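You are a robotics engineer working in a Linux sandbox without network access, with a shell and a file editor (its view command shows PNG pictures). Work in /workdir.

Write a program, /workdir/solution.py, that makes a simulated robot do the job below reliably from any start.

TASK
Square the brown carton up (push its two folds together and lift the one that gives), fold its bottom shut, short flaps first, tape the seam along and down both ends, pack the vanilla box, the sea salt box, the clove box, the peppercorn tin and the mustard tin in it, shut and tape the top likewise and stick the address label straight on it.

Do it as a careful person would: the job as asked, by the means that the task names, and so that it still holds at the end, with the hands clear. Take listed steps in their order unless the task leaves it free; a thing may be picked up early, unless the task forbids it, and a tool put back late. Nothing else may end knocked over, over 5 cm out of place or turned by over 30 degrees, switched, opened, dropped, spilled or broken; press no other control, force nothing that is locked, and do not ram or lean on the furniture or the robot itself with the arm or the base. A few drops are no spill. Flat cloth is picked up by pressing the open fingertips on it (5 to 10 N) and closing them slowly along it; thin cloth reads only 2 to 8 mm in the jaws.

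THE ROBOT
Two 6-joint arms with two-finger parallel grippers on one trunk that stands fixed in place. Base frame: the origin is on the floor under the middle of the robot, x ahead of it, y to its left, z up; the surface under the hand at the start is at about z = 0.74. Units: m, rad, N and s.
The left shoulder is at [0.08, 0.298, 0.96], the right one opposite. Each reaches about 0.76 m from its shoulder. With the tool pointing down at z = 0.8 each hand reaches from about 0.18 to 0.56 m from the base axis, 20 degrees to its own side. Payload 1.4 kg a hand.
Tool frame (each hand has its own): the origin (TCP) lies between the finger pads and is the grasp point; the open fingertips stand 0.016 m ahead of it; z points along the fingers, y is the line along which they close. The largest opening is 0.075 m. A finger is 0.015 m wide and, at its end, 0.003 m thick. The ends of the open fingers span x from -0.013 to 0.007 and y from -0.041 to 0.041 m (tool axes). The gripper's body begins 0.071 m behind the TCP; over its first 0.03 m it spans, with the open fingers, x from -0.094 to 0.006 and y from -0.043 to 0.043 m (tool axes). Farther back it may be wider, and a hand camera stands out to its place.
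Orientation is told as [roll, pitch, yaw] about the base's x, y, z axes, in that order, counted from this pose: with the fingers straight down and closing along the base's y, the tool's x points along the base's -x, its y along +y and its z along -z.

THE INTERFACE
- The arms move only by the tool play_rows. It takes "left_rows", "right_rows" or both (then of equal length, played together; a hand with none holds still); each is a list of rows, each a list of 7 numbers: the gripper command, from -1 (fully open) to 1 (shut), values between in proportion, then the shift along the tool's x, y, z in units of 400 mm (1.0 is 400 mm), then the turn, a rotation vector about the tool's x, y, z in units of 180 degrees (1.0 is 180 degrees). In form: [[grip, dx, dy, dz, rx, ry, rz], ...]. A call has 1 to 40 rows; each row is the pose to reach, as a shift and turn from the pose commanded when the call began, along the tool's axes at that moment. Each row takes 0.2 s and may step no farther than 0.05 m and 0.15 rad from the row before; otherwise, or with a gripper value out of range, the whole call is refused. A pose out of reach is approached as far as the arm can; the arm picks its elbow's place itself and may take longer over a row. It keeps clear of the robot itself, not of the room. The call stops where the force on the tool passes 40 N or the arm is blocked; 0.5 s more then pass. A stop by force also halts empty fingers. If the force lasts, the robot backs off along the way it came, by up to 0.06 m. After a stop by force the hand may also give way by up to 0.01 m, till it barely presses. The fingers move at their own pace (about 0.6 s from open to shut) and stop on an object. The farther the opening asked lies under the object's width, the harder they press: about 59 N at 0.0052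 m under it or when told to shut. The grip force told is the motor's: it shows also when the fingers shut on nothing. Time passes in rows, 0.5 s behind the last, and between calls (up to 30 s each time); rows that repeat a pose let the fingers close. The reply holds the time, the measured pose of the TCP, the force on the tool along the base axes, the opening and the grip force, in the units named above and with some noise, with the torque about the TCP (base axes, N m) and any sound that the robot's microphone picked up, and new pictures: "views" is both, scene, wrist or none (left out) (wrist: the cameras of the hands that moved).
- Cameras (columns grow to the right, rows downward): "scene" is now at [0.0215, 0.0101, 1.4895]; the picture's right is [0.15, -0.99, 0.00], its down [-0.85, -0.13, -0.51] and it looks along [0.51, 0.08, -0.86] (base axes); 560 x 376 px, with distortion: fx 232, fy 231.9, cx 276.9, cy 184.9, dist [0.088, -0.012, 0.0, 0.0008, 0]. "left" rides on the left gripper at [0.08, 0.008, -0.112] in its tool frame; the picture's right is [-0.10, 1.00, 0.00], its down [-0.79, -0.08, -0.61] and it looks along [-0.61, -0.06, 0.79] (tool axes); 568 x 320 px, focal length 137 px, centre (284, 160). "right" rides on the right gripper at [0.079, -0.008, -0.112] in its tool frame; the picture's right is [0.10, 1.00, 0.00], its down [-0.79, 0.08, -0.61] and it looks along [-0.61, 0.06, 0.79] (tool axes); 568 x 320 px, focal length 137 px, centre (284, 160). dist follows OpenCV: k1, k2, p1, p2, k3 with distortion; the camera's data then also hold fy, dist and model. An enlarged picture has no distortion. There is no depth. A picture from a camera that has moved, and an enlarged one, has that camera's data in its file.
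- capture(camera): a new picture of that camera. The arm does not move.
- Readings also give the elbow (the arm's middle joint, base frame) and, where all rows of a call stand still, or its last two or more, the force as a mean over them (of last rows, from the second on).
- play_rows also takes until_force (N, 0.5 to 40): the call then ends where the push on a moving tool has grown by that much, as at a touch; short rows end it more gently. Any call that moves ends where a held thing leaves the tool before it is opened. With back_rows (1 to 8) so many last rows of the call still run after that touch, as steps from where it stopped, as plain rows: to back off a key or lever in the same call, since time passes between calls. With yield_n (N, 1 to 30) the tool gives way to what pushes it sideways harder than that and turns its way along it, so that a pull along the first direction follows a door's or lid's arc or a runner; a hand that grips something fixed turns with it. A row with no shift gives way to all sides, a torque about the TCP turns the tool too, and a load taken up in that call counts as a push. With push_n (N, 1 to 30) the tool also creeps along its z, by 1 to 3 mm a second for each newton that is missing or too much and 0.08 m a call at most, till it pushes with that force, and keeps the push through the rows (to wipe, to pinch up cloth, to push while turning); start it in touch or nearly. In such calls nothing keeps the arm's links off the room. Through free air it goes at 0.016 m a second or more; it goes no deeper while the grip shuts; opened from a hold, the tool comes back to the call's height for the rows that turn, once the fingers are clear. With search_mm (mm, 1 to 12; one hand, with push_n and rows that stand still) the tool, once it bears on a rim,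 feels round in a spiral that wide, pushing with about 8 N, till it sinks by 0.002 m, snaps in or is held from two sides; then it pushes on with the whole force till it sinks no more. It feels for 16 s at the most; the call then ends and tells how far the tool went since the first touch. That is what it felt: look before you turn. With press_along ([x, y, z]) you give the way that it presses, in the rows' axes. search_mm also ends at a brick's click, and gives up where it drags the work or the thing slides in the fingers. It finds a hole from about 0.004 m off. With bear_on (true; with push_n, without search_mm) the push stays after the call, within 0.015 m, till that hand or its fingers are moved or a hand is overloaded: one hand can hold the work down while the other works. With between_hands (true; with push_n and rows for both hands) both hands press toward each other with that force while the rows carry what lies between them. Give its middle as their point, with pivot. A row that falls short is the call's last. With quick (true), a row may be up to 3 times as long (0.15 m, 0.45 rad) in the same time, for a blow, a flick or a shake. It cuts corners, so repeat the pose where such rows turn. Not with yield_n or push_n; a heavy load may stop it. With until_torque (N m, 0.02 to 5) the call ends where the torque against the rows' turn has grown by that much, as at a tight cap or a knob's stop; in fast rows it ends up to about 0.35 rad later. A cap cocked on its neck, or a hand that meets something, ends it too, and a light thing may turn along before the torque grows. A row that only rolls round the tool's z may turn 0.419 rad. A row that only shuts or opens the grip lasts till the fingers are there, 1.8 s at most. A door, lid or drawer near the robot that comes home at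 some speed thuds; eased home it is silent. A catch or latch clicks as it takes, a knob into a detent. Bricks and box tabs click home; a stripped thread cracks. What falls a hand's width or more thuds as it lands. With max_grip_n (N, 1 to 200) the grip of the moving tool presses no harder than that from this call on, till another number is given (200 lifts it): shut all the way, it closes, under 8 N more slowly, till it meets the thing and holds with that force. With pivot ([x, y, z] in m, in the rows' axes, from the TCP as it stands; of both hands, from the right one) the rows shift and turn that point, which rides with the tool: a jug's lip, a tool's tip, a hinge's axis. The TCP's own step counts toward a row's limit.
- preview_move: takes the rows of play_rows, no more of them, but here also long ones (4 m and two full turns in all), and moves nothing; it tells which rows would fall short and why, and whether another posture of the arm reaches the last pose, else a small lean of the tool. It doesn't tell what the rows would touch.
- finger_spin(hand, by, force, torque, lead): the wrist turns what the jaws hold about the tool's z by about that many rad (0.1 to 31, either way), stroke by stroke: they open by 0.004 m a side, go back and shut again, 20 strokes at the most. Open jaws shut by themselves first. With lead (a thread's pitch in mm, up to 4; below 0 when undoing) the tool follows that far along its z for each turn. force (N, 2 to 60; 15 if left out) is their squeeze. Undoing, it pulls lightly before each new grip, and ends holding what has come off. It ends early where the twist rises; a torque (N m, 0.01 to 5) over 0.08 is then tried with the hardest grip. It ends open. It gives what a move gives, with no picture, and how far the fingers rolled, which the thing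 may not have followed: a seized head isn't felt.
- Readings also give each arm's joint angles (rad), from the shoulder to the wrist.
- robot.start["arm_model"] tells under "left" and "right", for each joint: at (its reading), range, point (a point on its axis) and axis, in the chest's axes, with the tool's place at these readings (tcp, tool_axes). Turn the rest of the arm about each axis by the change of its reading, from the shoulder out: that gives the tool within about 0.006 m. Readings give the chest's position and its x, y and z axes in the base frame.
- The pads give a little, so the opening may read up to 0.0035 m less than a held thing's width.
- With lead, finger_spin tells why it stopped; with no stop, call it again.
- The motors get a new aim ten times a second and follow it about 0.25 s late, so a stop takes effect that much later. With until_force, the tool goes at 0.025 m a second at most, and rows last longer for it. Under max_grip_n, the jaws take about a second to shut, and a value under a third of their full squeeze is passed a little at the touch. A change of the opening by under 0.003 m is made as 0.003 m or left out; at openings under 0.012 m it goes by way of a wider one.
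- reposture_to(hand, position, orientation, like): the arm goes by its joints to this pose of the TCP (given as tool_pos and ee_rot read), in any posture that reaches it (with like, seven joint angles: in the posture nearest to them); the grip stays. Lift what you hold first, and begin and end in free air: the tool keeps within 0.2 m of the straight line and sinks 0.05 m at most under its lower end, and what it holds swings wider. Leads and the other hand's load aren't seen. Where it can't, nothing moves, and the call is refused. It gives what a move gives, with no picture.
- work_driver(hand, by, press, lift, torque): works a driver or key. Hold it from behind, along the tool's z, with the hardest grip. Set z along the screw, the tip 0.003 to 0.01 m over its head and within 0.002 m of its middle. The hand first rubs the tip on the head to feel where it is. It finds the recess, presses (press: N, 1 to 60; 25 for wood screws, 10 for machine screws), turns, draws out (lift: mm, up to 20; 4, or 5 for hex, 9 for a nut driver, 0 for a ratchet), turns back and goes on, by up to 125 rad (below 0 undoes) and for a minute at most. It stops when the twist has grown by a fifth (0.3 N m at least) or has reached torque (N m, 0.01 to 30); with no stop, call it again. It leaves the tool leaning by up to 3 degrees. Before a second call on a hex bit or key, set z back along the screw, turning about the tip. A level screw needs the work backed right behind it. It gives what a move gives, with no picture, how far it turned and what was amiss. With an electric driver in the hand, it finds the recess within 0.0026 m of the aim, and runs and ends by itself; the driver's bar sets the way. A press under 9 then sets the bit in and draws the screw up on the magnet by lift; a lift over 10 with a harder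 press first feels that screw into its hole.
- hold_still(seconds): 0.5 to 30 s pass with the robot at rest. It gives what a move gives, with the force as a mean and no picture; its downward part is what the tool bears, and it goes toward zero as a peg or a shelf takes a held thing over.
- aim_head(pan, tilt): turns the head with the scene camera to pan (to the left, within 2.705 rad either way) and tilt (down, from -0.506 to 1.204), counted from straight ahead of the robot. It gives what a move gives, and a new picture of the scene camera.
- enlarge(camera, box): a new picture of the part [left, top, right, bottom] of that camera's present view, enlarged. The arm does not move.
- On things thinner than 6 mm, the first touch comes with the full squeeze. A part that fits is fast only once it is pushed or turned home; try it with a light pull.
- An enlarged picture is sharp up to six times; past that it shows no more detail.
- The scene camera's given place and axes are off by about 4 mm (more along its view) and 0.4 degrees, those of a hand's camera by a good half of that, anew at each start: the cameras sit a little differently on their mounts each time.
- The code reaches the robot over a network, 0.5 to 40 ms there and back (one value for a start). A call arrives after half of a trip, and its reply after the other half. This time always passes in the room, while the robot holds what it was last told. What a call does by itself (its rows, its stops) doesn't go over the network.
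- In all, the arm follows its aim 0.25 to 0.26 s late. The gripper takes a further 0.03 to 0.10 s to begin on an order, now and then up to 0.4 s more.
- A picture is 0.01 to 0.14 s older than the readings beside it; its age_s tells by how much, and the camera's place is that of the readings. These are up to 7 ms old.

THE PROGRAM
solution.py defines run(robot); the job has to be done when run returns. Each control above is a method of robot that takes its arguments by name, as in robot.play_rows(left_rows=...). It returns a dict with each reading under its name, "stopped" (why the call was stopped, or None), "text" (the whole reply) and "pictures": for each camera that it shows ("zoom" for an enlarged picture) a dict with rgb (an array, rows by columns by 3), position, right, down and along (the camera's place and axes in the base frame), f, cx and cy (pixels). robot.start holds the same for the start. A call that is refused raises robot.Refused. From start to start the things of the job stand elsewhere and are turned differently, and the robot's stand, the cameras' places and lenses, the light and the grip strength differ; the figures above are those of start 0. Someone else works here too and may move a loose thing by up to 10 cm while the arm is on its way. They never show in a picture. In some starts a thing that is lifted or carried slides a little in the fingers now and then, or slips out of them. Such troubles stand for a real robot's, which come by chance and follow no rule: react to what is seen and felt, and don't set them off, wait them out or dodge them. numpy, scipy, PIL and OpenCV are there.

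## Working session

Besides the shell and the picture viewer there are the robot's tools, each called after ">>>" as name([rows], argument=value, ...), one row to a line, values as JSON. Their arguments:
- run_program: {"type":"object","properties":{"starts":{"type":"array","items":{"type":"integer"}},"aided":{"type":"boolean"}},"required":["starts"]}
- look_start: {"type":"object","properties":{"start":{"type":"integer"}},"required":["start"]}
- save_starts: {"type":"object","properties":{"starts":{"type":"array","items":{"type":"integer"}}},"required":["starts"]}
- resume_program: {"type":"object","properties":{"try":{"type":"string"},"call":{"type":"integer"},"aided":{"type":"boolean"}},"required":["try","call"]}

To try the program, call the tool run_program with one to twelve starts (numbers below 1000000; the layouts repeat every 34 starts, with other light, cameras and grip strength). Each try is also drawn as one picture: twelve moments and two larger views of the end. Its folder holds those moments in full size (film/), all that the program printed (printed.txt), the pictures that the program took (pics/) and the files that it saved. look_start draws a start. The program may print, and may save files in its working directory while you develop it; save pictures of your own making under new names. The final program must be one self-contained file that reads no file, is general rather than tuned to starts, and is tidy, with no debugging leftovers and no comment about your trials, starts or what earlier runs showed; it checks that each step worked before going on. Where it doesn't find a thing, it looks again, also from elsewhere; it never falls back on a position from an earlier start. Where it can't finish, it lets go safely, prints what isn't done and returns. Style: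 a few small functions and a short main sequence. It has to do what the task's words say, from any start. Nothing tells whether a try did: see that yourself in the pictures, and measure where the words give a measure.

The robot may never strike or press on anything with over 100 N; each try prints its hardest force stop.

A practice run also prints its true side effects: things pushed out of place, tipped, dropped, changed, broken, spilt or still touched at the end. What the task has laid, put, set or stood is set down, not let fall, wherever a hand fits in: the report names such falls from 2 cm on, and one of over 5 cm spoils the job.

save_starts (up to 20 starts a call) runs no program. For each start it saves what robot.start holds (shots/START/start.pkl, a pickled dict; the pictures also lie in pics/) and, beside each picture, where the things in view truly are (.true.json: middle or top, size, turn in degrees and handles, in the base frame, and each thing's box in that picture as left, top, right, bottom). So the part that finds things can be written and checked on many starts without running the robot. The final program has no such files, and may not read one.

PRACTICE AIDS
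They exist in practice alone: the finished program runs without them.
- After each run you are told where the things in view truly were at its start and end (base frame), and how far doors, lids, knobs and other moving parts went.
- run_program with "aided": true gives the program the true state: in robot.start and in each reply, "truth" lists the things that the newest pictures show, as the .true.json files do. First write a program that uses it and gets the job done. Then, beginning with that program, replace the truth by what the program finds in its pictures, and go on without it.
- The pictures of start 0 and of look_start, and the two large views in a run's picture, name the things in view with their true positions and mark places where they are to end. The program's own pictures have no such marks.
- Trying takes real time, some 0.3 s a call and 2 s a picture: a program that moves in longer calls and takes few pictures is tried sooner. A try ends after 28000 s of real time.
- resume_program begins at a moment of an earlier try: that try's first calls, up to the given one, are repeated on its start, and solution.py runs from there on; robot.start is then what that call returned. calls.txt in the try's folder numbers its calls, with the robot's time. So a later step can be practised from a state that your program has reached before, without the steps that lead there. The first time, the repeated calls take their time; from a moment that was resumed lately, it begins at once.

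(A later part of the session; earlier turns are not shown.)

```bash
cd /workdir && cat src/h_carton.py | sed -n 1,175p
```

```text
# ---------------------------------------------------------------- moving and squaring the carton

FINGERTIP = vec(0.004, 0, 0.016)
AT_FOLD = {'left': (vec(0.004, -0.003, 0.016), rx(-33) @ attitude(0, 15), SHUT), 'right': (vec(0.004, 0.0075, 0.016), rx(38) @ attitude(0, 15), 0.009)}
OFF_FOLD = vec(0.004, 0.13, 0.02)
FLAT_RIM = np.vstack([grid(np.linspace(-0.126, 0.126, 13), (-0.255, 0.105), [0]), grid((-0.126, 0.126), np.linspace(-0.255, 0.105, 19), [0])])


def fixtures(bench):
    """What has to stay where it is, as obstacles."""
    return bench.boxes(bench.carton, *bench.items)


def choose_site(bench):
    """Choose where the carton is worked on, in easy reach and clear of the feeder, the leaflet and the table's edge."""
    spots = grid(np.arange(0.39, 0.47, 0.005), np.arange(-0.02, 0.13, 0.005), [0.8])
    room = np.min([distance(spots, box) for box in fixtures(bench)[1:]], 0)
    score = np.minimum(room - 0.24, 0) + np.minimum(bench.inside(spots) - 0.11, 0) - 0.3 * np.linalg.norm(spots[:, :2] - (0.425, 0), axis=1)
    bench.site = vec(*spots[score.argmax(), :2], 0)


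def site_zone(bench):
    return upright(bench.site[0] + 0.015, bench.site[1], (0.36, 0.4, 0.1), TABLE)


def fold(angle):
    """Where the right fold is when the carton has opened by an angle, from the middle of the wall that it lies on."""
    return vec(0, -LENGTH / 2 - WIDTH * np.cos(angle * DEG), 0.002 + WIDTH * np.sin(angle * DEG))


def flat_room(bench, places):
    """The gap that the flat carton leaves to the fixtures at some places."""
    rims = (places * vec(1, 1, 0) + (TABLE + 0.005) * Z)[..., None, :] + FLAT_RIM @ np.swapaxes(rz(places[..., 2]), -1, -2)
    return np.min([distance(rims, box).min(-1) for box in fixtures(bench)[1:]], 0)


def rate_squaring(bench, places):
    """How good some places of the flat carton are for squaring it; under zero they will not do."""
    origins, frames = places * vec(1, 1, 0) + TABLE * Z, rz(places[:, 2])
    scores = [100 * flat_room(bench, places), 100 * bench.inside(origins + frames @ fold(0)) - 3, 100 * bench.inside(origins) - 7, 100 * places[:, 0] - 34]
    for hand, path in zip(bench.hands, ([vec(0.004, 0.117, 0.002), OFF_FOLD], [fold(2) + vec(0.004, -0.012, 0), fold(45), fold(90), fold(135)])):
        hand.tip, axes, opening = AT_FOLD[hand.side]
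        q, margin = hand.solve(origins[:, None] + np.array(path) @ np.swapaxes(frames, 1, 2), (frames @ axes)[:, None])
        scores += [6 * margin.min(1) - 0.06, 100 * clearance(hand, q, opening, fixtures(bench)[1:]).min(1) - 1.4]
        lifting = origins + frames @ vec(-0.018, 0.12 * hand.sign, 0.118), frames @ ry(-30 if hand.sign > 0 else -68) @ attitude(-90 * hand.sign, 52, 180)
        scores.append(10 * hand.solve(*lifting)[1] - 0.8 * (hand.sign > 0))
    return np.min(scores, 0)


def slide_path(start, via, goal):
    """Places of the flat carton on the way from start by via to goal; its middle moves in straight lines."""
    middle = lambda place, sign: place + sign * apply(rz(place[..., 2]), WIDTH / 2 * Y)
    t = np.linspace(0, 1, 7)[:, None]
    a, b, c = (middle(place, -1)[..., None, :] for place in np.broadcast_arrays(start, via, goal))
    return middle(np.concatenate([a + t * (b - a), b + t[1:] * (c - b)], -2), 1)


def plan_slide(bench):
    """The way of the flat carton to a place where it can be squared, as a list of places."""
    start = bench.carton.place
    places = np.vstack([start, grid(np.arange(0.36, 0.51, 0.02), np.arange(-0.04, 0.29, 0.02), range(-30, 31, 10))])
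    effort = np.linalg.norm((places - start) * vec(1, 1, 0.002), axis=1) + np.linalg.norm((places - bench.site) * vec(1, 1, 0.003), axis=1)
    goal = places[(np.minimum(rate_squaring(bench, places), 1.2) - 3 * effort + 0.3 * (places == start).all(1)).argmax()]
    detours = grid(np.arange(-0.09, 0.1, 0.03), np.arange(-0.09, 0.1, 0.03), vec(-0.4, 0, 0.4) * (goal - start)[2])
    paths = slide_path(start, slide_path(start, start, goal)[9] + detours, goal)
    room = np.minimum(flat_room(bench, paths), np.minimum(0.012, flat_room(bench, start) + np.linspace(0, 0.04, 13)))
    support = bench.inside(paths - apply(rz(paths[..., 2]), WIDTH / 2 * Y)).min(1)
    return paths[(room.sum(1) + np.minimum(support - 0.07, 0) - 0.05 * np.linalg.norm(detours * vec(1, 1, 0.001), axis=1)).argmax()]


def squaring_zone(bench):
    """Where the flat carton and the hands will pass, as boxes."""
    path = plan_slide(bench)
    flat = lambda place, y, size: block(vec(*place[:2], TABLE) + rz(place[2]) @ (y * Y), rz(place[2]), size)
    return [flat(place, -0.075, (0.27, 0.38, 0.1)) for place in path[1:]] + [flat(path[-1], 0.06, (0.28, 0.24, 0.1)), site_zone(bench)]


def slide(bench, path):
    """Slide the flat carton along some places with a fingertip of each hand."""
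    middles = path * vec(1, 1, 0) - apply(rz(path[:, 2]), WIDTH / 2 * Y) + (TABLE + 0.008) * Z
    turns, back = rz(path[:, 2] - path[:, 2].mean()), np.clip(0.43 - middles[:, 0].mean(), -0.03, 0.03)
    routes = {}
    for hand in bench.hands:
        hand.tip = FINGERTIP
        points = [way(p, attitude(-45 * hand.sign, 30), push=-6 * Z) for p in middles + turns @ vec(back, 0.095 * hand.sign, 0)]
        routes[hand] = suited(hand, points, SHUT, bench.boxes(bench.carton)[1:], range(-75, 76, 15), range(-24, 9, 8), middles[:, 1].mean())
    bench.approach({hand: way(route[0]['p'] + 0.04 * Z, route[0]['R'], opening=SHUT) for hand, route in routes.items()})
    bench.move({hand: [way(route[0]['p']), dict(route[0], rows=3)] for hand, route in routes.items()}, 0.06)
    bench.track({hand: route[1:] + route[-1:] for hand, route in routes.items()}, 6.0, np.diag([1.0, 1, 0]))
    bench.move({hand: [way(hand.pose()[0], push=np.zeros(3)), way(hand.pose()[0] + 0.06 * Z)] for hand in routes}, 0.08)


def lay_out(bench):
    """Bring the flat carton to where both hands get at its folds."""
    for attempt in range(8):
        carton = bench.see_carton(0.5, 0.01)
        path = plan_slide(bench)
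        if np.linalg.norm((path[-1] - carton.place) * vec(1, 1, 0.002)) < 0.03 and rate_squaring(bench, carton.place[None])[0] > -0.25 * attempt:
            return
        within = (np.abs(path - carton.place) < vec(0.15, 0.15, 36)).all(1)
        path = path[:max(2, within.cumprod().sum())]
        slide(bench, path[np.unique(np.linspace(0, len(path) - 1, 5).round().astype(int))])
        carton.place = path[-1]
    raise Failed('the flat carton does not slide into place')


def on_table(carton, point):
    return carton.at(*point - (BOARD + WIDTH / 2) * Z)


def meet_folds(bench, start):
    """Set a fingertip behind the left fold and push the carton against it with another. Gives how far that one lies off its fold."""
    (left, right), carton = bench.hands, bench.carton
    F = carton.frame()[1]
    outside = {left: on_table(carton, vec(0.004, LENGTH / 2 + 0.008, 0.002)), right: on_table(carton, fold(start) + vec(0.004, -0.012, 0))}
    for hand in outside:
        hand.tip = AT_FOLD[hand.side][0]
    bench.approach({hand: way(outside[hand] + 0.025 * Z, F @ AT_FOLD[hand.side][1], opening=AT_FOLD[hand.side][2]) for hand in outside})
    bench.move({hand: way(outside[hand], push=-1.5 * Z * (hand is left or start < 8)) for hand in outside}, 0.05)
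    raised = (right.pose()[0] - outside[right])[2] + 0.001 + (3.4 < start < 8) * WIDTH * np.sin((start - 2.3) * DEG)
    carton.place = carton.place + F @ vec(0, (left.pose()[0] - outside[left]) @ F @ Y + 0.011, 0)
    end = on_table(carton, fold(start)) + raised * Z
    bench.move({right: [way(outside[right] + raised * Z, push=np.zeros(3)), way(end), way(push=F @ (4 * Y))]}, 0.03)
    bench.move({left: way(push=F @ vec(0, -6, -2)), right: way(push=F @ (6 * Y))})
    return raised * Z + F @ Y * ((right.pose()[0] - end) @ F @ Y)


def open_tube(bench, start, force):
    """Push the folds together and lift the right one till the carton is square."""
    (left, right), carton = bench.hands, bench.carton
    offset, F = meet_folds(bench, start), carton.frame()[1]
    apart = lambda: np.linalg.norm(left.pose()[0] - right.pose()[0])
    chord = lambda angle: np.linalg.norm(fold(angle) - vec(0, LENGTH / 2, 0.002))

    def bend(angles, force):
        pushes = [F @ rx(-angle) @ vec(0, min(force, np.interp(angle, [20, 40, 60], [force, 7, 3.5])), 1.5) for angle in angles]
        bench.move({right: [way(on_table(carton, fold(angle)) + offset, push=push) for angle, push in zip(angles, pushes)],
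                    left: [way(push=-push * vec(1, 1, 0) - 2 * Z) for push in pushes]}, 0.05)

    slack = apart() - chord(start)
    if start < 40:
        bend([start + 3, *np.arange(start + 3, 47, 3), 48], force)
        if abs(apart() - chord(48) - slack) > 0.019:
            bend([40, 30, 20, 10, 3], 3)
            raise Failed('the folds did not give')
    bend(np.arange(np.clip(start, 48, 86) + 4, 93, 4), force)
    if (right.pose(right.goal)[0] - right.pose()[0])[2] > 0.012:
        bend(range(80, 19, -10), 0)
        raise Failed('the finger slipped off the fold')


def square_up(bench, forces):
    """Open the carton and bend it well past square, so that it springs back to square."""
    (left, right), carton = bench.hands, bench.carton
    if bench.see_carton(25, 0.01 if carton.shear > 170 else 3).shear > 170:
        carton.shear = 178.0
        lay_out(bench)
    open_tube(bench, 180 - carton.shear, next(forces))
    F, carton.shear = carton.frame()[1], 88.0
    bench.move({left: [way(push=np.zeros(3)), way(on_table(carton, OFF_FOLD))]})
    bench.park(left, wide=True)
    press = lambda angle, force: way(on_table(carton, fold(angle)), push=force * F @ vec(0, 0.2 - np.cos(angle * DEG), -np.sin(angle * DEG)))
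    bench.move({right: [press(angle, 4) for angle in range(96, 137, 4)]})
    bench.wait(30)
    bench.move({right: [press(angle, 1) for angle in range(130, 105, -4)]})
    bench.move({right: [way(on_table(carton, fold(100) + 0.012 * Z), push=np.zeros(3)), way(on_table(carton, fold(90) + vec(0, -0.07, 0.04)))]}, 0.05)
    bench.park(right)
    if abs(bench.see_carton(25).shear - 90) > 8:
        raise Failed('the carton does not stay square')


def lifting_route(bench, hand, middles, frames):
    """Waypoints on which two fingertips go to an end wall, go along with the carton and leave it.
```

```bash
cd /workdir && grep -E 'calibrated|square_up|open_tube|slide|carton \[' runs/068_start188/log.txt | cut -c1-190 | head -24; grep -E '^#(10[4-9]|11[0-9]|12[0-9]|13[0-4]) ' runs/068_start188/moves.txt | cut -c1-175
```

```text
 #37 69s calibrated cart [  0.405   0.108 -41.819] tape(-11,2,-1) addr(-10,1,-1) vani(-9,-1,-0) sea (-6,-1,-1) clov(-8,-2,-0) pepp(-6,-1,0) must(-10,-4,0) [-0.2 -0.2 -0.9  4.4  0.3 -2.7] [ 0
 #77 189s square_up .
  #81 200s carton [  0.404   0.108 -42.161] sh175.1 high [ 0. -0. -0. -0.] met0.98  TRUE[0.415 0.108 0.819] y-41.7 up+y tilt0 sh178.0 bot 0,0,0,? top ?,?,0,-0
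   #82 200s carton [  0.404   0.108 -41.764] sh176.7 high [ 0. -0. -0. -0.] met0.98  TRUE[0.415 0.108 0.819] y-41.7 up+y tilt0 sh178.0 bot 0,0,0,? top ?,?,0,-0
   #82 200s slide .
    #92 217s end slide TRUE[0.415 0.237 0.819] y-7.1 up+y tilt0 sh178.0 bot 0,0,?,? top 0,0,0,-0
   #96 224s carton [ 0.405  0.236 -7.6  ] sh177.3 high [ 0. -0. -0. -0.] met0.99  TRUE[0.415 0.237 0.819] y-7.2 up+y tilt0 sh178.0 bot 0,0,0,? top 0,0,?,?
   #96 224s slide .
    #106 239s end slide TRUE[0.413 0.259 0.819] y0.5 up+y tilt0 sh178.0 bot ?,0,?,? top 0,0,0,-0
   #110 246s carton [0.404 0.258 0.198] sh177.6 high [ 0. -0. -0.  0.] met0.99  TRUE[0.413 0.259 0.819] y0.2 up+y tilt0 sh178.0 bot 0,0,0,? top 0,0,?,?
  #110 246s open_tube 2.367912528493747 18
   #118 266s FAILED open_tube the folds did not give
   #118 266s end open_tube TRUE[0.414 0.268 0.819] y1.6 up+y tilt0 sh178.0 bot 0,0,0,-0 top ?,0,?,?
  #118 266s FAILED square_up the folds did not give
  #118 266s end square_up TRUE[0.414 0.268 0.819] y1.6 up+y tilt0 sh178.0 bot 0,0,0,-0 top ?,0,?,?
 #124 275s square_up .
  #125 275s carton [0.404 0.267 1.886] sh177.7 high [ 0. -0. -0.  0.] met0.99  TRUE[0.413 0.268 0.819] y2.0 up+y tilt0 sh178.0 bot 0,0,0,? top 0,0,?,?
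   #126 275s carton [0.404 0.267 1.892] sh177.8 high [ 0. -0. -0.  0.] met0.99  TRUE[0.413 0.268 0.819] y2.0 up+y tilt0 sh178.0 bot 0,0,0,? top 0,0,?,?
  #126 275s open_tube 2.191805981267777 22
   #134 295s FAILED open_tube the folds did not give
   #134 295s end open_tube TRUE[0.415 0.268 0.819] y2.0 up+y tilt0 sh178.0 bot 0,0,?,-0 top ?,0,0,?
  #134 295s FAILED square_up the folds did not give
  #134 295s end square_up TRUE[0.415 0.268 0.819] y2.0 up+y tilt0 sh178.0 bot 0,0,?,-0 top ?,0,0,?
 #140 304s square_up .
#104 236s 1 rows L[0.424 0.283 0.745] e[ 1  1 -3] w0 R[0.437 0.092 0.745] e[ 1  0 -3] w0 F[ 0 -3  3] F[-4 -5  5] TRUE[0.413 0.259 0.819] y0.4 up+y tilt0 sh178.0 bot ?,0,?,? to
#105 237s 1 rows L[0.424 0.283 0.745] e[ 1  1 -3] w0 R[0.437 0.092 0.745] e[ 1  0 -3] w0 F[-1 -3  2] F[-2 -4  6] TRUE[0.413 0.259 0.819] y0.4 up+y tilt0 sh178.0 bot ?,0,?,? to
#106 239s 7 rows L[0.422 0.282 0.802] e[-2 -1 -3] w0 R[0.439 0.091 0.801] e[ 2 -1 -5] w0 F[ 0 -1 -3] F[ 1  1 -1] TRUE[0.413 0.259 0.819] y0.5 up+y tilt0 sh178.0 bot ?,0,?,? to
#107 241s 8 rows L[0.321 0.31  1.039] e[ 1  0 -1] w0 R[0.44  0.091 0.801] e[ 2 -1 -4] w0 F[1 0 0] F[-1  1 -2] TRUE[0.413 0.259 0.819] y0.4 up+y tilt0 sh178.0 bot ?,?,0,-0 top 
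#109 246s 17 rows L[0.321 0.311 1.04 ] e[1 1 0] w0 R[ 0.323 -0.312  1.045] e[ 3 -2  5] w0 F[ 1 -1 -1] F[2 1 2] TRUE[0.413 0.259 0.819] y0.2 up+y tilt0 sh178.0 bot 0,0,0,? top 
#111 250s 12 rows L[0.407 0.372 0.766] e[ 0  1 -1] w0 R[ 0.33  -0.303  1.03 ] e[ 3 -2  5] w0 F[-3 -3  2] F[2 1 1] TRUE[0.413 0.259 0.819] y0.4 up+y tilt0 sh178.0 bot 0,0,0,? t
#112 253s 12 rows L[0.407 0.373 0.766] e[ 0  1 -1] w0 R[ 0.41  -0.009  0.774] e[1 0 1] w10 F[-2 -2  1] F[-3 -2  2] TRUE[0.413 0.259 0.819] y0.4 up+y tilt0 sh178.0 bot 0,0,?,-0
#113 254s 2 rows L[0.408 0.371 0.766] e[ 1  0 -1] w0 R[ 0.409 -0.009  0.773] e[1 0 0] w10 F[ 3  1 -1] F[-3 -2  2] TRUE[0.413 0.259 0.819] y0.4 up+y tilt0 sh178.0 bot 0,0,?,-0 
#114 255s 3 rows L[0.406 0.372 0.74 ] e[-2  0 -2] w0 R[ 0.405 -0.011  0.743] e[-4 -3 -6] w10 F[-2 -2  3] F[-1 -1  1] TRUE[0.413 0.259 0.819] y0.4 up+y tilt0 sh178.0 bot 0,0,?,
#115 257s 7 rows L[0.406 0.372 0.739] e[-2  1 -3] w0 R[0.405 0.029 0.751] e[ 0 14  8] w10 F[-1 -1  0] F[-1 -2  0] TRUE[0.413 0.268 0.819] y0.3 up+y tilt0 sh178.0 bot 0,0,0,-0 
#116 258s 3 rows L[0.404 0.368 0.739] e[-3 -4 -3] w0 R[0.406 0.029 0.752] e[ 1 14  8] w10 F[2 6 1] F[-3 -5  1] TRUE[0.413 0.267 0.819] y0.6 up+y tilt0 sh178.0 bot 0,0,0,-0 top
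#117 262s 20 rows L[0.403 0.369 0.739] e[-5 -3 -3] w0 R[0.397 0.041 0.81 ] e[ -8 -37 -39] w11 F[2 6 3] F[  0 -11  -1] TRUE[0.409 0.275 0.828] y-0.9 up+y tilt5 sh168.7 bot ?,0,
#118 266s 14 rows L[0.403 0.37  0.739] e[-5 -1 -3] w0 R[0.412 0.03  0.751] e[7 2 6] w10 F[-1  2  3] F[-1 -3  1] TRUE[0.414 0.268 0.819] y1.6 up+y tilt0 sh178.0 bot 0,0,0,-0 to
#119 267s 2 rows L[0.403 0.371 0.739] e[0 1 0] w0 R[0.414 0.028 0.75 ] e[ 3 -3 -1] w10 F[0 0 2] F[-3 -2  0] TRUE[0.413 0.268 0.819] y2.2 up+y tilt0 sh178.0 bot ?,0,0,-0 top ?,
#120 268s 1 rows L[0.399 0.379 0.748] e[-3 -3 -3] w0 R[0.415 0.028 0.75 ] e[ 3 -3 -1] w10 F[-1 -2  0] F[-2 -2  1] TRUE[0.413 0.268 0.819] y2.2 up+y tilt0 sh178.0 bot ?,0,0,-0 
#121 268s 1 rows L[0.4   0.379 0.748] e[-3 -3 -3] w0 R[0.413 0.017 0.759] e[ 2 -1 -4] w10 F[-1 -1 -1] F[ 3  1 -2] TRUE[0.413 0.268 0.819] y2.1 up+y tilt0 sh178.0 bot 0,0,0,-0 
#122 271s 12 rows L[0.321 0.308 1.042] e[ 1 -2  2] w0 R[0.413 0.017 0.758] e[ 2 -2 -5] w10 F[1 0 1] F[ 2  2 -2] TRUE[0.413 0.268 0.819] y2.2 up+y tilt0 sh178.0 bot 0,?,0,-0 to
#124 275s 12 rows L[0.321 0.308 1.041] e[ 1 -2  1] w0 R[ 0.323 -0.313  1.042] e[ 3 -3  2] w10 F[2 1 2] F[2 1 2] TRUE[0.413 0.268 0.819] y2.0 up+y tilt0 sh178.0 bot 0,0,0,? top
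#127 279s 12 rows L[0.4   0.382 0.764] e[-5  2 -3] w0 R[ 0.329 -0.304  1.027] e[0 0 0] w10 F[-3 -3  1] F[2 0 1] TRUE[0.413 0.268 0.819] y2.2 up+y tilt0 sh178.0 bot 0,0,0,? top
#128 282s 12 rows L[0.4   0.382 0.765] e[-5  2 -2] w0 R[0.412 0.005 0.769] e[-5  4 -3] w10 F[-3 -2  1] F[-6 -3  2] TRUE[0.413 0.268 0.819] y2.1 up+y tilt0 sh178.0 bot 0,0,?,-0
#129 283s 2 rows L[0.405 0.38  0.767] e[1 0 0] w0 R[ 0.419 -0.001  0.771] e[ 1 -2 -2] w10 F[-3 -2  0] F[-1  1 -2] TRUE[0.413 0.268 0.819] y2.1 up+y tilt0 sh178.0 bot 0,0,?,-0 
#130 284s 3 rows L[0.405 0.381 0.74 ] e[ 0  1 -2] w0 R[ 0.415 -0.004  0.743] e[-2 -4 -5] w10 F[ 0 -1  1] F[-1 -1  2] TRUE[0.413 0.268 0.819] y2.1 up+y tilt0 sh178.0 bot 0,0,?,
#131 286s 8 rows L[0.405 0.381 0.74 ] e[ 0  1 -2] w0 R[0.414 0.041 0.757] e[ 2 17 13] w10 F[-1  0  1] F[1 0 1] TRUE[0.414 0.277 0.819] y1.8 up+y tilt0 sh178.0 bot ?,0,0,-0 top
#132 287s 3 rows L[0.395 0.355 0.744] e[-10 -25   2] w0 R[0.412 0.048 0.762] e[-1 24 18] w10 F[-2 -2  3] F[-2 -1  1] TRUE[0.411 0.252 0.819] y4.4 up+y tilt0 sh178.0 bot ?,0,0,
#133 292s 21 rows L[0.387 0.34  0.747] e[-18 -40   5] w0 R[0.399 0.108 0.843] e[-11  10  -6] w10 F[1 0 1] F[-1 -1 -1] TRUE[0.413 0.262 0.819] y2.7 up+y tilt0 sh178.0 bot 0,0,0
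#134 295s 14 rows L[0.389 0.348 0.747] e[-15 -32   5] w0 R[0.417 0.066 0.767] e[ 5 17 21] w10 F[-1 -2  2] F[-1  1  1] TRUE[0.415 0.268 0.819] y2.0 up+y tilt0 sh178.0 bot 0,0,?
```

```bash
cd /workdir && grep -E '^#(14[5-9]|150|16[1-6]|17[7-9]|18[0-2]) ' runs/068_start188/moves.txt | cut -c1-165; echo; grep -E 'open_tube|calibrated' runs/068_start146/log.txt | cut -c1-250; grep -E '^#(9[6-9]|10[0-1]|11[2-9]) ' runs/068_start146/moves.txt | cut -c1-165; cat sq2.py; grep calibrated runs/068_start188/log.txt
```

```text
#145 312s 2 rows L[0.408 0.377 0.767] e[ 1 -2  0] w0 R[ 0.419 -0.     0.772] e[ 1  0 -1] w10 F[-3 -2  1] F[ 0  0 -1] TRUE[0.415 0.268 0.819] y1.9 up+y tilt0 sh178.0 
#146 314s 3 rows L[0.407 0.379 0.74 ] e[ 1 -1 -2] w0 R[ 0.416 -0.004  0.742] e[-2 -4 -6] w10 F[0 0 2] F[-2  0  4] TRUE[0.415 0.268 0.819] y1.9 up+y tilt0 sh178.0 bot
#147 316s 7 rows L[0.407 0.378 0.74 ] e[ 1 -1 -2] w0 R[0.415 0.036 0.753] e[ 2 14 10] w10 F[0 0 0] F[-1 -1  1] TRUE[0.415 0.275 0.819] y1.8 up+y tilt0 sh178.0 bot ?,
#148 317s 3 rows L[0.404 0.374 0.74 ] e[-2 -5 -2] w0 R[0.415 0.036 0.753] e[ 2 15 10] w10 F[0 6 0] F[-1 -5  1] TRUE[0.415 0.274 0.819] y2.0 up+y tilt0 sh178.0 bot ?,
#149 322s 23 rows L[0.403 0.376 0.739] e[-4 -4 -3] w0 R[0.41  0.05  0.813] e[ -1 -36 -35] w11 F[-2  4  3] F[  0 -11  -1] TRUE[0.41  0.283 0.829] y1.3 up+y tilt6 sh16
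#150 325s 14 rows L[0.403 0.377 0.739] e[-3 -2 -3] w0 R[0.422 0.039 0.752] e[10  2  6] w10 F[-1  4  4] F[ 0 -4  1] TRUE[0.415 0.276 0.819] y3.4 up+y tilt0 sh177.9 bo
#161 342s 2 rows L[0.405 0.386 0.766] e[ 1 -1 -1] w0 R[0.423 0.006 0.771] e[-2 -2 -2] w10 F[-3 -2  0] F[-2  0  0] TRUE[0.415 0.276 0.819] y3.4 up+y tilt0 sh178.0 bot
#162 343s 3 rows L[0.404 0.386 0.739] e[ 0 -2 -3] w0 R[0.422 0.003 0.743] e[-3 -5 -5] w10 F[-1 -2  1] F[-3  0  2] TRUE[0.415 0.276 0.819] y3.4 up+y tilt0 sh178.0 bot
#163 345s 7 rows L[0.404 0.386 0.739] e[ 0 -2 -3] w0 R[0.418 0.043 0.752] e[-2 13  9] w10 F[-2  0  2] F[-1 -2  2] TRUE[0.415 0.283 0.819] y3.0 up+y tilt0 sh178.0 bot
#164 346s 3 rows L[0.402 0.382 0.739] e[-2 -5 -3] w0 R[0.418 0.045 0.754] e[-1 16 10] w10 F[1 7 3] F[-1 -3  0] TRUE[0.415 0.281 0.819] y3.2 up+y tilt0 sh178.0 bot ?,
#165 351s 21 rows L[0.389 0.347 0.746] e[-15 -40   4] w0 R[0.403 0.104 0.843] e[-13   9  -7] w10 F[-1 -1  1] F[ 3  1 -1] TRUE[0.412 0.248 0.819] y4.9 up+y tilt0 sh17
#166 354s 14 rows L[0.39  0.352 0.746] e[-13 -35   4] w0 R[0.423 0.061 0.764] e[ 4 16 18] w10 F[ 0 -3  2] F[-1  0  2] TRUE[0.412 0.252 0.819] y4.1 up+y tilt0 sh178.0
#177 371s 2 rows L[0.399 0.36  0.764] e[-1 -4 -3] w0 R[ 0.428 -0.015  0.771] e[ 2  0 -1] w10 F[-1  0  0] F[0 1 0] TRUE[0.413 0.252 0.819] y4.1 up+y tilt0 sh178.0 bot
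#178 372s 3 rows L[0.398 0.361 0.738] e[-2 -3 -4] w0 R[ 0.424 -0.018  0.743] e[-2 -3 -5] w10 F[0 1 3] F[2 1 0] TRUE[0.413 0.252 0.819] y4.1 up+y tilt0 sh178.0 bot 0,
#179 374s 7 rows L[0.398 0.36  0.739] e[-2 -4 -3] w0 R[0.418 0.019 0.751] e[-2 14  8] w10 F[1 0 1] F[-2 -1  1] TRUE[0.413 0.257 0.819] y3.8 up+y tilt0 sh178.0 bot 0,
#180 375s 3 rows L[0.396 0.357 0.739] e[-4 -7 -3] w0 R[0.419 0.019 0.751] e[-1 14  8] w10 F[0 6 2] F[-2 -4  0] TRUE[0.413 0.257 0.819] y3.9 up+y tilt0 sh178.0 bot 0,
#181 380s 22 rows L[0.393 0.357 0.738] e[-7 -7 -4] w0 R[0.414 0.032 0.814] e[ -1 -36 -36] w10 F[-3  5  3] F[  0 -11   0] TRUE[0.409 0.263 0.827] y3.5 up+y tilt5 sh16
#182 384s 14 rows L[0.394 0.358 0.738] e[-6 -6 -4] w0 R[0.427 0.02  0.752] e[8 1 6] w10 F[-2  4  2] F[-1 -3  1] TRUE[0.413 0.257 0.819] y5.7 up+y tilt0 sh177.7 bot 0

 #36 75s calibrated cart [ 0.433  0.123 -5.452] tape(-2,2,-0) addr(-5,2,0) vani(-5,-1,0) sea (-7,-1,-0) clov(-6,-1,-0) pepp(-6,-1,0) must(-5,-2,0) [-0.2 -0.  -0.1 -0.8 -0.6 -2.1] [ 0.4 -0.2 -0.7  0.4  0.9 -1.6]
  #93 236s open_tube 2.922906951803469 18
   #101 256s FAILED open_tube the folds did not give
   #101 256s end open_tube TRUE[0.412 0.259 0.819] y1.3 up+y tilt0 sh178.0 bot 0,0,0,? top 0,0,0,?
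  #109 265s open_tube 2.898433082304365 22
   #117 287s end open_tube TRUE[0.412 0.266 0.82 ] y1.7 up+y tilt1 sh85.5 bot 0,0,0,? top 0,0,0,?
#96 243s 2 rows L[0.41  0.363 0.766] e[ 3  2 -1] w0 R[ 0.412 -0.018  0.775] e[1 0 0] w10 F[ 0 -1 -1] F[ 0 -1  0] TRUE[0.41  0.249 0.819] y0.5 up+y tilt0 sh178.0 bot 
#97 245s 3 rows L[0.407 0.36  0.74 ] e[ 0 -1 -2] w0 R[ 0.409 -0.02   0.748] e[-1 -1 -2] w10 F[-5 -2  2] F[ 0 -2  5] TRUE[0.41  0.249 0.819] y0.5 up+y tilt0 sh178.0 b
#98 247s 7 rows L[0.406 0.362 0.739] e[-1  0 -3] w0 R[0.407 0.016 0.757] e[ 0 13  8] w10 F[-1 -1  1] F[-4 -3  2] TRUE[0.41  0.258 0.819] y0.3 up+y tilt0 sh178.0 bot 
#99 248s 3 rows L[0.406 0.359 0.74 ] e[-2 -2 -2] w0 R[0.407 0.017 0.757] e[ 1 14  8] w10 F[1 7 2] F[-2 -4  2] TRUE[0.41  0.258 0.819] y0.4 up+y tilt0 sh178.0 bot 0,0
#100 252s 20 rows L[0.406 0.36  0.74 ] e[-1 -2 -2] w0 R[0.393 0.03  0.813] e[-13 -36 -40] w11 F[0 5 3] F[  0 -10  -1] TRUE[0.407 0.263 0.824] y-1.9 up+y tilt3 sh163.
#101 256s 14 rows L[0.406 0.361 0.74 ] e[-1 -1 -2] w0 R[0.413 0.018 0.756] e[7 1 7] w10 F[-1  3  2] F[-1 -4  2] TRUE[0.412 0.259 0.819] y1.3 up+y tilt0 sh178.0 bot 0
#112 273s 2 rows L[0.407 0.372 0.766] e[ 0  0 -1] w0 R[ 0.416 -0.007  0.772] e[-1  0 -3] w10 F[-3 -1  1] F[ 0  0 -2] TRUE[0.412 0.259 0.819] y1.5 up+y tilt0 sh177.8 
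#113 274s 3 rows L[0.408 0.372 0.739] e[ 0  0 -3] w0 R[ 0.415 -0.009  0.748] e[-2 -1 -1] w10 F[0 1 1] F[-1  0  4] TRUE[0.412 0.259 0.819] y1.5 up+y tilt0 sh177.8 bot
#114 276s 7 rows L[0.408 0.372 0.74 ] e[ 0  0 -2] w0 R[0.413 0.018 0.754] e[1 3 5] w10 F[0 1 3] F[-1 -5  1] TRUE[0.412 0.269 0.819] y1.6 up+y tilt0 sh176.4 bot 0,0,0
#115 277s 3 rows L[0.406 0.369 0.74 ] e[-1 -3 -2] w0 R[0.413 0.019 0.754] e[1 4 5] w10 F[-1  6  3] F[-4 -9  2] TRUE[0.412 0.269 0.819] y1.6 up+y tilt0 sh176.4 bot 0,
#116 282s 21 rows L[0.407 0.37  0.74 ] e[-1 -2 -2] w0 R[0.407 0.049 0.836] e[ -4 -19 -17] w9 F[0 5 3] F[-1 -9  2] TRUE[0.411 0.269 0.819] y0.9 up+y tilt0 sh142.9 bot
#117 287s 22 rows L[0.408 0.372 0.739] e[ 0  0 -3] w0 R[0.408 0.173 0.895] e[0 0 3] w10 F[0 2 3] F[-2 -5  3] TRUE[0.412 0.266 0.82 ] y1.7 up+y tilt1 sh85.5 bot 0,0,0
#118 288s 2 rows L[0.407 0.401 0.758] e[ 0  1 -2] w0 R[0.408 0.174 0.895] e[0 0 3] w10 F[ 3  2 -1] F[-4 -7  2] TRUE[0.412 0.267 0.819] y1.7 up+y tilt0 sh86.1 bot 0,0
#119 291s 12 rows L[0.251 0.452 1.102] e[1 2 2] w0 R[0.408 0.174 0.895] e[0 0 3] w10 F[ 2 -1  1] F[-6 -6  3] TRUE[0.412 0.267 0.819] y1.8 up+y tilt0 sh86.0 bot 0,0,0
import sys,re,glob,numpy as np
np.set_printoptions(precision=0,suppress=True,linewidth=200)
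W,Lg=.15,.21
import vis
W,Lg=vis.WIDTH,vis.LENGTH
chord=lambda a: np.linalg.norm(vis.fold(a)-vis.vec(0,Lg/2,.002))
for f in sorted(sum([glob.glob('runs/%s'%a) for a in sys.argv[1:]],[])):
    L=open(f+'/log.txt').read().split('\n'); M={int(l.split()[0][1:]):l for l in open(f+'/moves.txt')}
    for i,l in enumerate(L):
        m=re.search(r'#(\d+) \d+s open_tube ([\d.]+) (\d+)',l)
        if not m: continue
        a=int(m[1]); e=next(x for x in L[i+1:] if 'end open_tube' in x); z=int(re.search(r'#(\d+)',e)[1]); bad='FAILED' in L[L.index(e,i)-1]
        out=[]
        for n in range(a+3,z+1):
            if n not in M: continue
            t=re.findall(r'TRUE\[([^\]]*)\] y([-\d.]+) \S+ tilt(\d+) sh([\d.]+)',M[n])
            if not t: continue
            P=[np.array([float(x) for x in re.findall(h+r'\[([^\]]*)\]',M[n])[0].split()]) for h in 'LR']
            out.append((np.linalg.norm(P[0]-P[1]),P[1][2]-.74,180-float(t[0][3]),int(t[0][2]),t[0][0]))
        if len(out)<3: continue
        o3=out[-3]; slack=o3[0]-chord(float(m[2]))
        print(f[5:],m[2],m[3],'BAD' if bad else 'ok ','y',o3[4].split()[1],'z0 %.0f slack %.0f'%(o3[1]*1e3,slack*1e3),' | '.join('miss %.0f z %.0f ang %.0f t%d'%(1e3*(o[0]-slack-chord(a)),o[1]*1e3,o[2],o[3]) for o,a in zip(out[-2:],(44,92))))
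 #37 69s calibrated cart [  0.405   0.108 -41.819] tape(-11,2,-1) addr(-10,1,-1) vani(-9,-1,-0) sea (-6,-1,-1) clov(-8,-2,-0) pepp(-6,-1,0) must(-10,-4,0) [-0.2 -0.2 -0.9  4.4  0.3 -2.7] [ 0.8  1.9 -1.   2.7  1.1  0.9]
```

```bash
cd /workdir && python sq2.py 'runs/06[78]*' | cut -c1-200
```

```text
(no output)
```

```bash
cd /workdir && python sq2.py '06[678]*' | cut -c1-200; for f in runs/06[678]_*; do n=$(grep -m1 -oP '#\K\d+(?= \d+s open_tube)' $f/log.txt); [ -n "$n" ] && echo -n "${f#runs/} " && grep -E "^#$((n+4)) |^#$((n+5)) " $f/moves.txt | grep -oP 'R\[.*?\] e\[.*?\]|sh[\d.]+' | tr '\n' ' ' && echo; done
```

```text
066_start105 2.9145878491832207 18 ok  y 0.144 z0 9 slack -5 miss 6 z 99 ang 39 t0 | miss 4 z 153 ang 94 t1
066_start70 2.6171441728393177 18 ok  y 0.056 z0 9 slack -6 miss 5 z 100 ang 40 t0 | miss 3 z 154 ang 93 t1
066_start75 2.5881717128510786 18 ok  y -0.024 z0 11 slack -7 miss 6 z 101 ang 40 t0 | miss 7 z 154 ang 94 t1
066_start82 2.9096244945205 18 BAD y -0.033 z0 10 slack -9 miss 24 z 91 ang 2 t13 | miss 85 z 19 ang 2 t2
066_start82 2.7183503166777996 22 ok  y -0.026 z0 7 slack -9 miss 9 z 88 ang 35 t0 | miss 3 z 152 ang 94 t1
066_start83 2.5260328749018015 18 ok  y -0.027 z0 16 slack -17 miss 8 z 104 ang 39 t0 | miss 12 z 161 ang 94 t1
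066_start84 2.869562696510229 18 ok  y 0.074 z0 8 slack -7 miss 3 z 102 ang 41 t0 | miss 3 z 152 ang 94 t1
066_start88 2.8603437945043027 18 ok  y 0.091 z0 8 slack -6 miss 4 z 99 ang 40 t0 | miss 4 z 151 ang 94 t0
066_start93 2.986492026756281 18 ok  y 0.006 z0 14 slack -19 miss 9 z 97 ang 36 t0 | miss 8 z 158 ang 95 t1
066_start94 2.830780507613497 18 ok  y -0.014 z0 6 slack -9 miss 3 z 100 ang 42 t0 | miss 2 z 150 ang 95 t1
066_start95 2.9236483400298425 18 ok  y 0.046 z0 10 slack -7 miss 6 z 102 ang 41 t0 | miss 5 z 154 ang 95 t1
066_start96 2.475391509579765 18 ok  y 0.144 z0 8 slack -6 miss 10 z 88 ang 34 t0 | miss 1 z 153 ang 95 t1
067_start140 2.51983535355717 18 ok  y 0.119 z0 8 slack -12 miss 9 z 90 ang 35 t0 | miss 8 z 152 ang 92 t1
067_start149 2.7944764166147706 18 ok  y 0.034 z0 14 slack -25 miss 7 z 94 ang 34 t0 | miss 4 z 159 ang 95 t1
067_start154 2.560758939488551 18 BAD y 0.249 z0 14 slack -5 miss 14 z 87 ang 31 t0 | miss 108 z 17 ang 4 t0
067_start154 3.7411242184040816 22 ok  y 0.256 z0 13 slack -8 miss -7 z 89 ang 44 t0 | miss -3 z 130 ang 50 t24
067_start154 161.90872453994749 25 ok  y 0.387 z0 67 slack -16 miss -261 z 79 ang 2 t13 | miss -42 z 130 ang 2 t12
067_start155 3.121967851617569 18 BAD y 0.209 z0 9 slack -7 miss 13 z 83 ang 32 t0 | miss 107 z 12 ang 4 t0
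067_start155 4.105334540122499 22 ok  y 0.215 z0 9 slack -8 miss 9 z 88 ang 37 t0 | miss 5 z 124 ang 57 t18
067_start157 2.5171632502042485 18 BAD y 0.145 z0 9 slack -7 miss 24 z 86 ang 4 t11 | miss 108 z 14 ang 4 t0
067_start157 2.4223259575018687 22 ok  y 0.158 z0 9 slack -7 miss 10 z 92 ang 36 t0 | miss 7 z 153 ang 94 t0
067_start159 2.839223195518116 18 ok  y -0.024 z0 8 slack -6 miss 7 z 100 ang 40 t0 | miss 4 z 154 ang 95 t1
067_start160 2.6951740230165626 18 ok  y 0.061 z0 8 slack -10 miss 6 z 97 ang 38 t0 | miss 4 z 153 ang 95 t1
067_start165 2.8657299956168742 18 ok  y 0.038 z0 7 slack -5 miss 6 z 97 ang 39 t0 | miss -0 z 153 ang 96 t1
067_start166 2.647651070317721 18 ok  y 0.006 z0 9 slack -6 miss 4 z 106 ang 43 t0 | miss 3 z 153 ang 95 t1
067_start167 2.9810224180278055 18 ok  y 0.168 z0 9 slack -6 miss 10 z 90 ang 35 t0 | miss 6 z 153 ang 93 t0
067_start169 3.167248645492009 18 ok  y 0.164 z0 10 slack -8 miss 10 z 90 ang 34 t0 | miss 4 z 154 ang 94 t0
068_start146 2.922906951803469 18 BAD y 0.258 z0 17 slack -17 miss 21 z 73 ang 17 t3 | miss 107 z 16 ang 2 t0
068_start146 2.898433082304365 22 ok  y 0.269 z0 14 slack -10 miss 10 z 96 ang 37 t0 | miss 9 z 155 ang 94 t1
068_start149 2.705544130039641 18 ok  y 0.032 z0 10 slack -11 miss -1 z 108 ang 44 t0 | miss -0 z 152 ang 94 t1
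068_start170 2.2455286150273253 18 ok  y 0.188 z0 7 slack -8 miss 5 z 102 ang 41 t0 | miss 11 z 152 ang 91 t1
068_start171 2.4833175748200347 18 ok  y 0.203 z0 14 slack -9 miss 7 z 107 ang 41 t0 | miss 6 z 158 ang 95 t1
068_start175 3.277291390624953 18 ok  y 0.198 z0 11 slack -6 miss 7 z 101 ang 39 t0 | miss 5 z 156 ang 94 t1
068_start179 2.6614815069515316 18 ok  y 0.176 z0 11 slack -6 miss 5 z 104 ang 41 t0 | miss 3 z 156 ang 96 t1
068_start184 2.5108907273909438 18 ok  y -0.012 z0 9 slack -5 miss -0 z 111 ang 46 t0 | miss 4 z 152 ang 94 t1
068_start188 2.367912528493747 18 BAD y 0.267 z0 12 slack -21 miss 22 z 70 ang 11 t5 | miss 107 z 11 ang 2 t0
068_start188 2.191805981267777 22 BAD y 0.252 z0 22 slack -52 miss -31 z 103 ang 2 t0 | miss 82 z 27 ang 2 t0
068_start188 2.178602824043054 25 BAD y 0.274 z0 13 slack -22 miss 21 z 73 ang 12 t6 | miss 107 z 12 ang 2 t0
068_start188 2.1284149702939033 18 BAD y 0.281 z0 14 slack -22 miss -50 z 103 ang 2 t0 | miss 62 z 24 ang 2 t0
068_start188 2.1721632293689765 22 BAD y 0.257 z0 11 slack -21 miss 21 z 74 ang 15 t5 | miss 107 z 12 ang 2 t0
068_start189 3.4402742142600573 18 ok  y 0.19 z0 7 slack -7 miss 4 z 103 ang 42 t0 | miss 7 z 152 ang 93 t1
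068_start192 3.2215233330983324 18 ok  y 0.121 z0 6 slack -6 miss 1 z 100 ang 41 t0 | miss -3 z 152 ang 96 t1
068_start193 2.872311248435466 18 ok  y -0.025 z0 11 slack -7 miss 1 z 111 ang 45 t0 | miss 8 z 155 ang 94 t1
068_start199 2.974627023256062 18 ok  y 0.03 z0 7 slack -6 miss 2 z 106 ang 44 t0 | miss 2 z 153 ang 95 t1
066_start105 R[ 0.466 -0.115  0.748] e[-2  0 -1] sh178.0 R[ 0.459 -0.096  0.749] e[1 0 0] sh178.0 
066_start70 R[ 0.481 -0.219  0.749] e[0 0 0] sh178.0 R[ 0.479 -0.194  0.749] e[ 3 -1  0] sh178.0 
066_start75 R[ 0.431 -0.305  0.749] e[ 2 -2  0] sh178.0 R[ 0.422 -0.275  0.751] e[-1  3  1] sh178.0 
066_start82 R[ 0.432 -0.306  0.747] e[-2 -1 -2] sh178.0 R[ 0.431 -0.278  0.749] e[-2  3  1] sh178.0 
066_start83 R[ 0.365 -0.302  0.751] e[ 1 -1  2] sh178.0 R[ 0.36  -0.273  0.754] e[0 3 2] sh178.0 
066_start84 R[ 0.431 -0.202  0.747] e[ 2  0 -3] sh178.0 R[ 0.423 -0.178  0.748] e[2 2 0] sh178.0 
066_start88 R[ 0.453 -0.177  0.748] e[-2  0 -2] sh178.0 R[ 0.445 -0.154  0.749] e[-2  0  0] sh178.0 
066_start93 R[ 0.425 -0.269  0.749] e[-2 -2 -1] sh178.0 R[ 0.418 -0.233  0.754] e[-7 13  4] sh178.0 
066_start94 R[ 0.428 -0.291  0.746] e[ 0 -1 -3] sh178.0 R[ 0.424 -0.263  0.746] e[ 1  2 -1] sh178.0 
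066_start95 R[ 0.433 -0.225  0.749] e[0 1 0] sh178.0 R[ 0.423 -0.199  0.75 ] e[0 1 0] sh178.0 
066_start96 R[ 0.418 -0.127  0.747] e[-4 -1 -1] sh178.0 R[ 0.421 -0.104  0.749] e[0 0 0] sh178.0 
067_start140 R[ 0.443 -0.159  0.746] e[-7  0 -3] sh178.0 R[ 0.443 -0.129  0.748] e[-5  5  2] sh178.0 
067_start149 R[ 0.448 -0.246  0.747] e[-2  1 -2] sh178.0 R[ 0.443 -0.214  0.752] e[-3 11  4] sh178.0 
067_start154 R[ 0.418 -0.026  0.751] e[-2 -1  2] sh178.0 R[0.412 0.002 0.754] e[2 2 3] sh178.0 
067_start155 R[ 0.395 -0.07   0.746] e[-6 -2 -4] sh178.0 R[ 0.397 -0.042  0.748] e[0 3 1] sh178.0 
067_start157 R[ 0.491 -0.113  0.747] e[-1 -1 -1] sh178.0 R[ 0.482 -0.09   0.749] e[1 2 1] sh178.0 
067_start159 R[ 0.425 -0.3    0.747] e[ 1 -1 -2] sh178.0 R[ 0.425 -0.278  0.748] e[ 4 -2  0] sh178.0 
067_start160 R[ 0.441 -0.222  0.747] e[-1 -1 -2] sh178.0 R[ 0.438 -0.195  0.748] e[-1  4  0] sh178.0 
067_start165 R[ 0.407 -0.233  0.747] e[-1  2 -2] sh178.0 R[ 0.406 -0.211  0.747] e[ 2  0 -1] sh178.0 
067_start166 R[ 0.44  -0.273  0.749] e[0 3 0] sh178.0 R[ 0.437 -0.249  0.749] e[2 0 0] sh178.0 
067_start167 R[ 0.418 -0.113  0.748] e[-3 -1 -2] sh178.0 R[ 0.417 -0.089  0.749] e[0 2 0] sh178.0 
067_start169 R[ 0.423 -0.112  0.748] e[-5  2 -2] sh178.0 R[ 0.422 -0.085  0.749] e[-1  7  0] sh178.0 
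068_start146 R[ 0.409 -0.02   0.748] e[-1 -1 -2] sh178.0 R[0.407 0.016 0.757] e[ 0 13  8] sh178.0 
068_start149 R[ 0.442 -0.247  0.747] e[-4  0 -2] sh178.0 R[ 0.44  -0.22   0.749] e[-2  5  1] sh178.0 
068_start170 R[ 0.456 -0.085  0.746] e[-2 -1 -2] sh178.0 R[ 0.445 -0.059  0.747] e[-5  2  0] sh178.0 
068_start171 R[ 0.408 -0.067  0.751] e[-1 -1  2] sh178.0 R[ 0.403 -0.043  0.754] e[1 4 2] sh178.0 
068_start175 R[ 0.505 -0.051  0.749] e[-2 -2 -2] sh178.0 R[ 0.496 -0.028  0.75 ] e[2 1 1] sh178.0 
068_start179 R[ 0.432 -0.091  0.749] e[-3  0  0] sh178.0 R[ 0.426 -0.068  0.751] e[0 1 1] sh178.0 
068_start184 R[ 0.426 -0.291  0.747] e[ 0 -1 -2] sh178.0 R[ 0.424 -0.265  0.748] e[1 1 0] sh178.0 
068_start188 R[ 0.405 -0.011  0.743] e[-4 -3 -6] sh178.0 R[0.405 0.029 0.751] e[ 0 14  8] sh178.0 
068_start189 R[ 0.469 -0.073  0.747] e[-1  0 -4] sh178.0 R[ 0.458 -0.048  0.747] e[ 0  3 -4] sh178.0 
068_start192 R[ 0.421 -0.155  0.745] e[-3 -1 -6] sh178.0 R[ 0.419 -0.129  0.746] e[2 0 0] sh178.0 
068_start193 R[ 0.418 -0.301  0.749] e[-2  1 -1] sh178.0 R[ 0.416 -0.276  0.751] e[0 2 1] sh178.0 
068_start199 R[ 0.42  -0.245  0.746] e[-1 -1 -4] sh178.0 R[ 0.419 -0.221  0.747] e[ 2 -1  0] sh178.0 
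```

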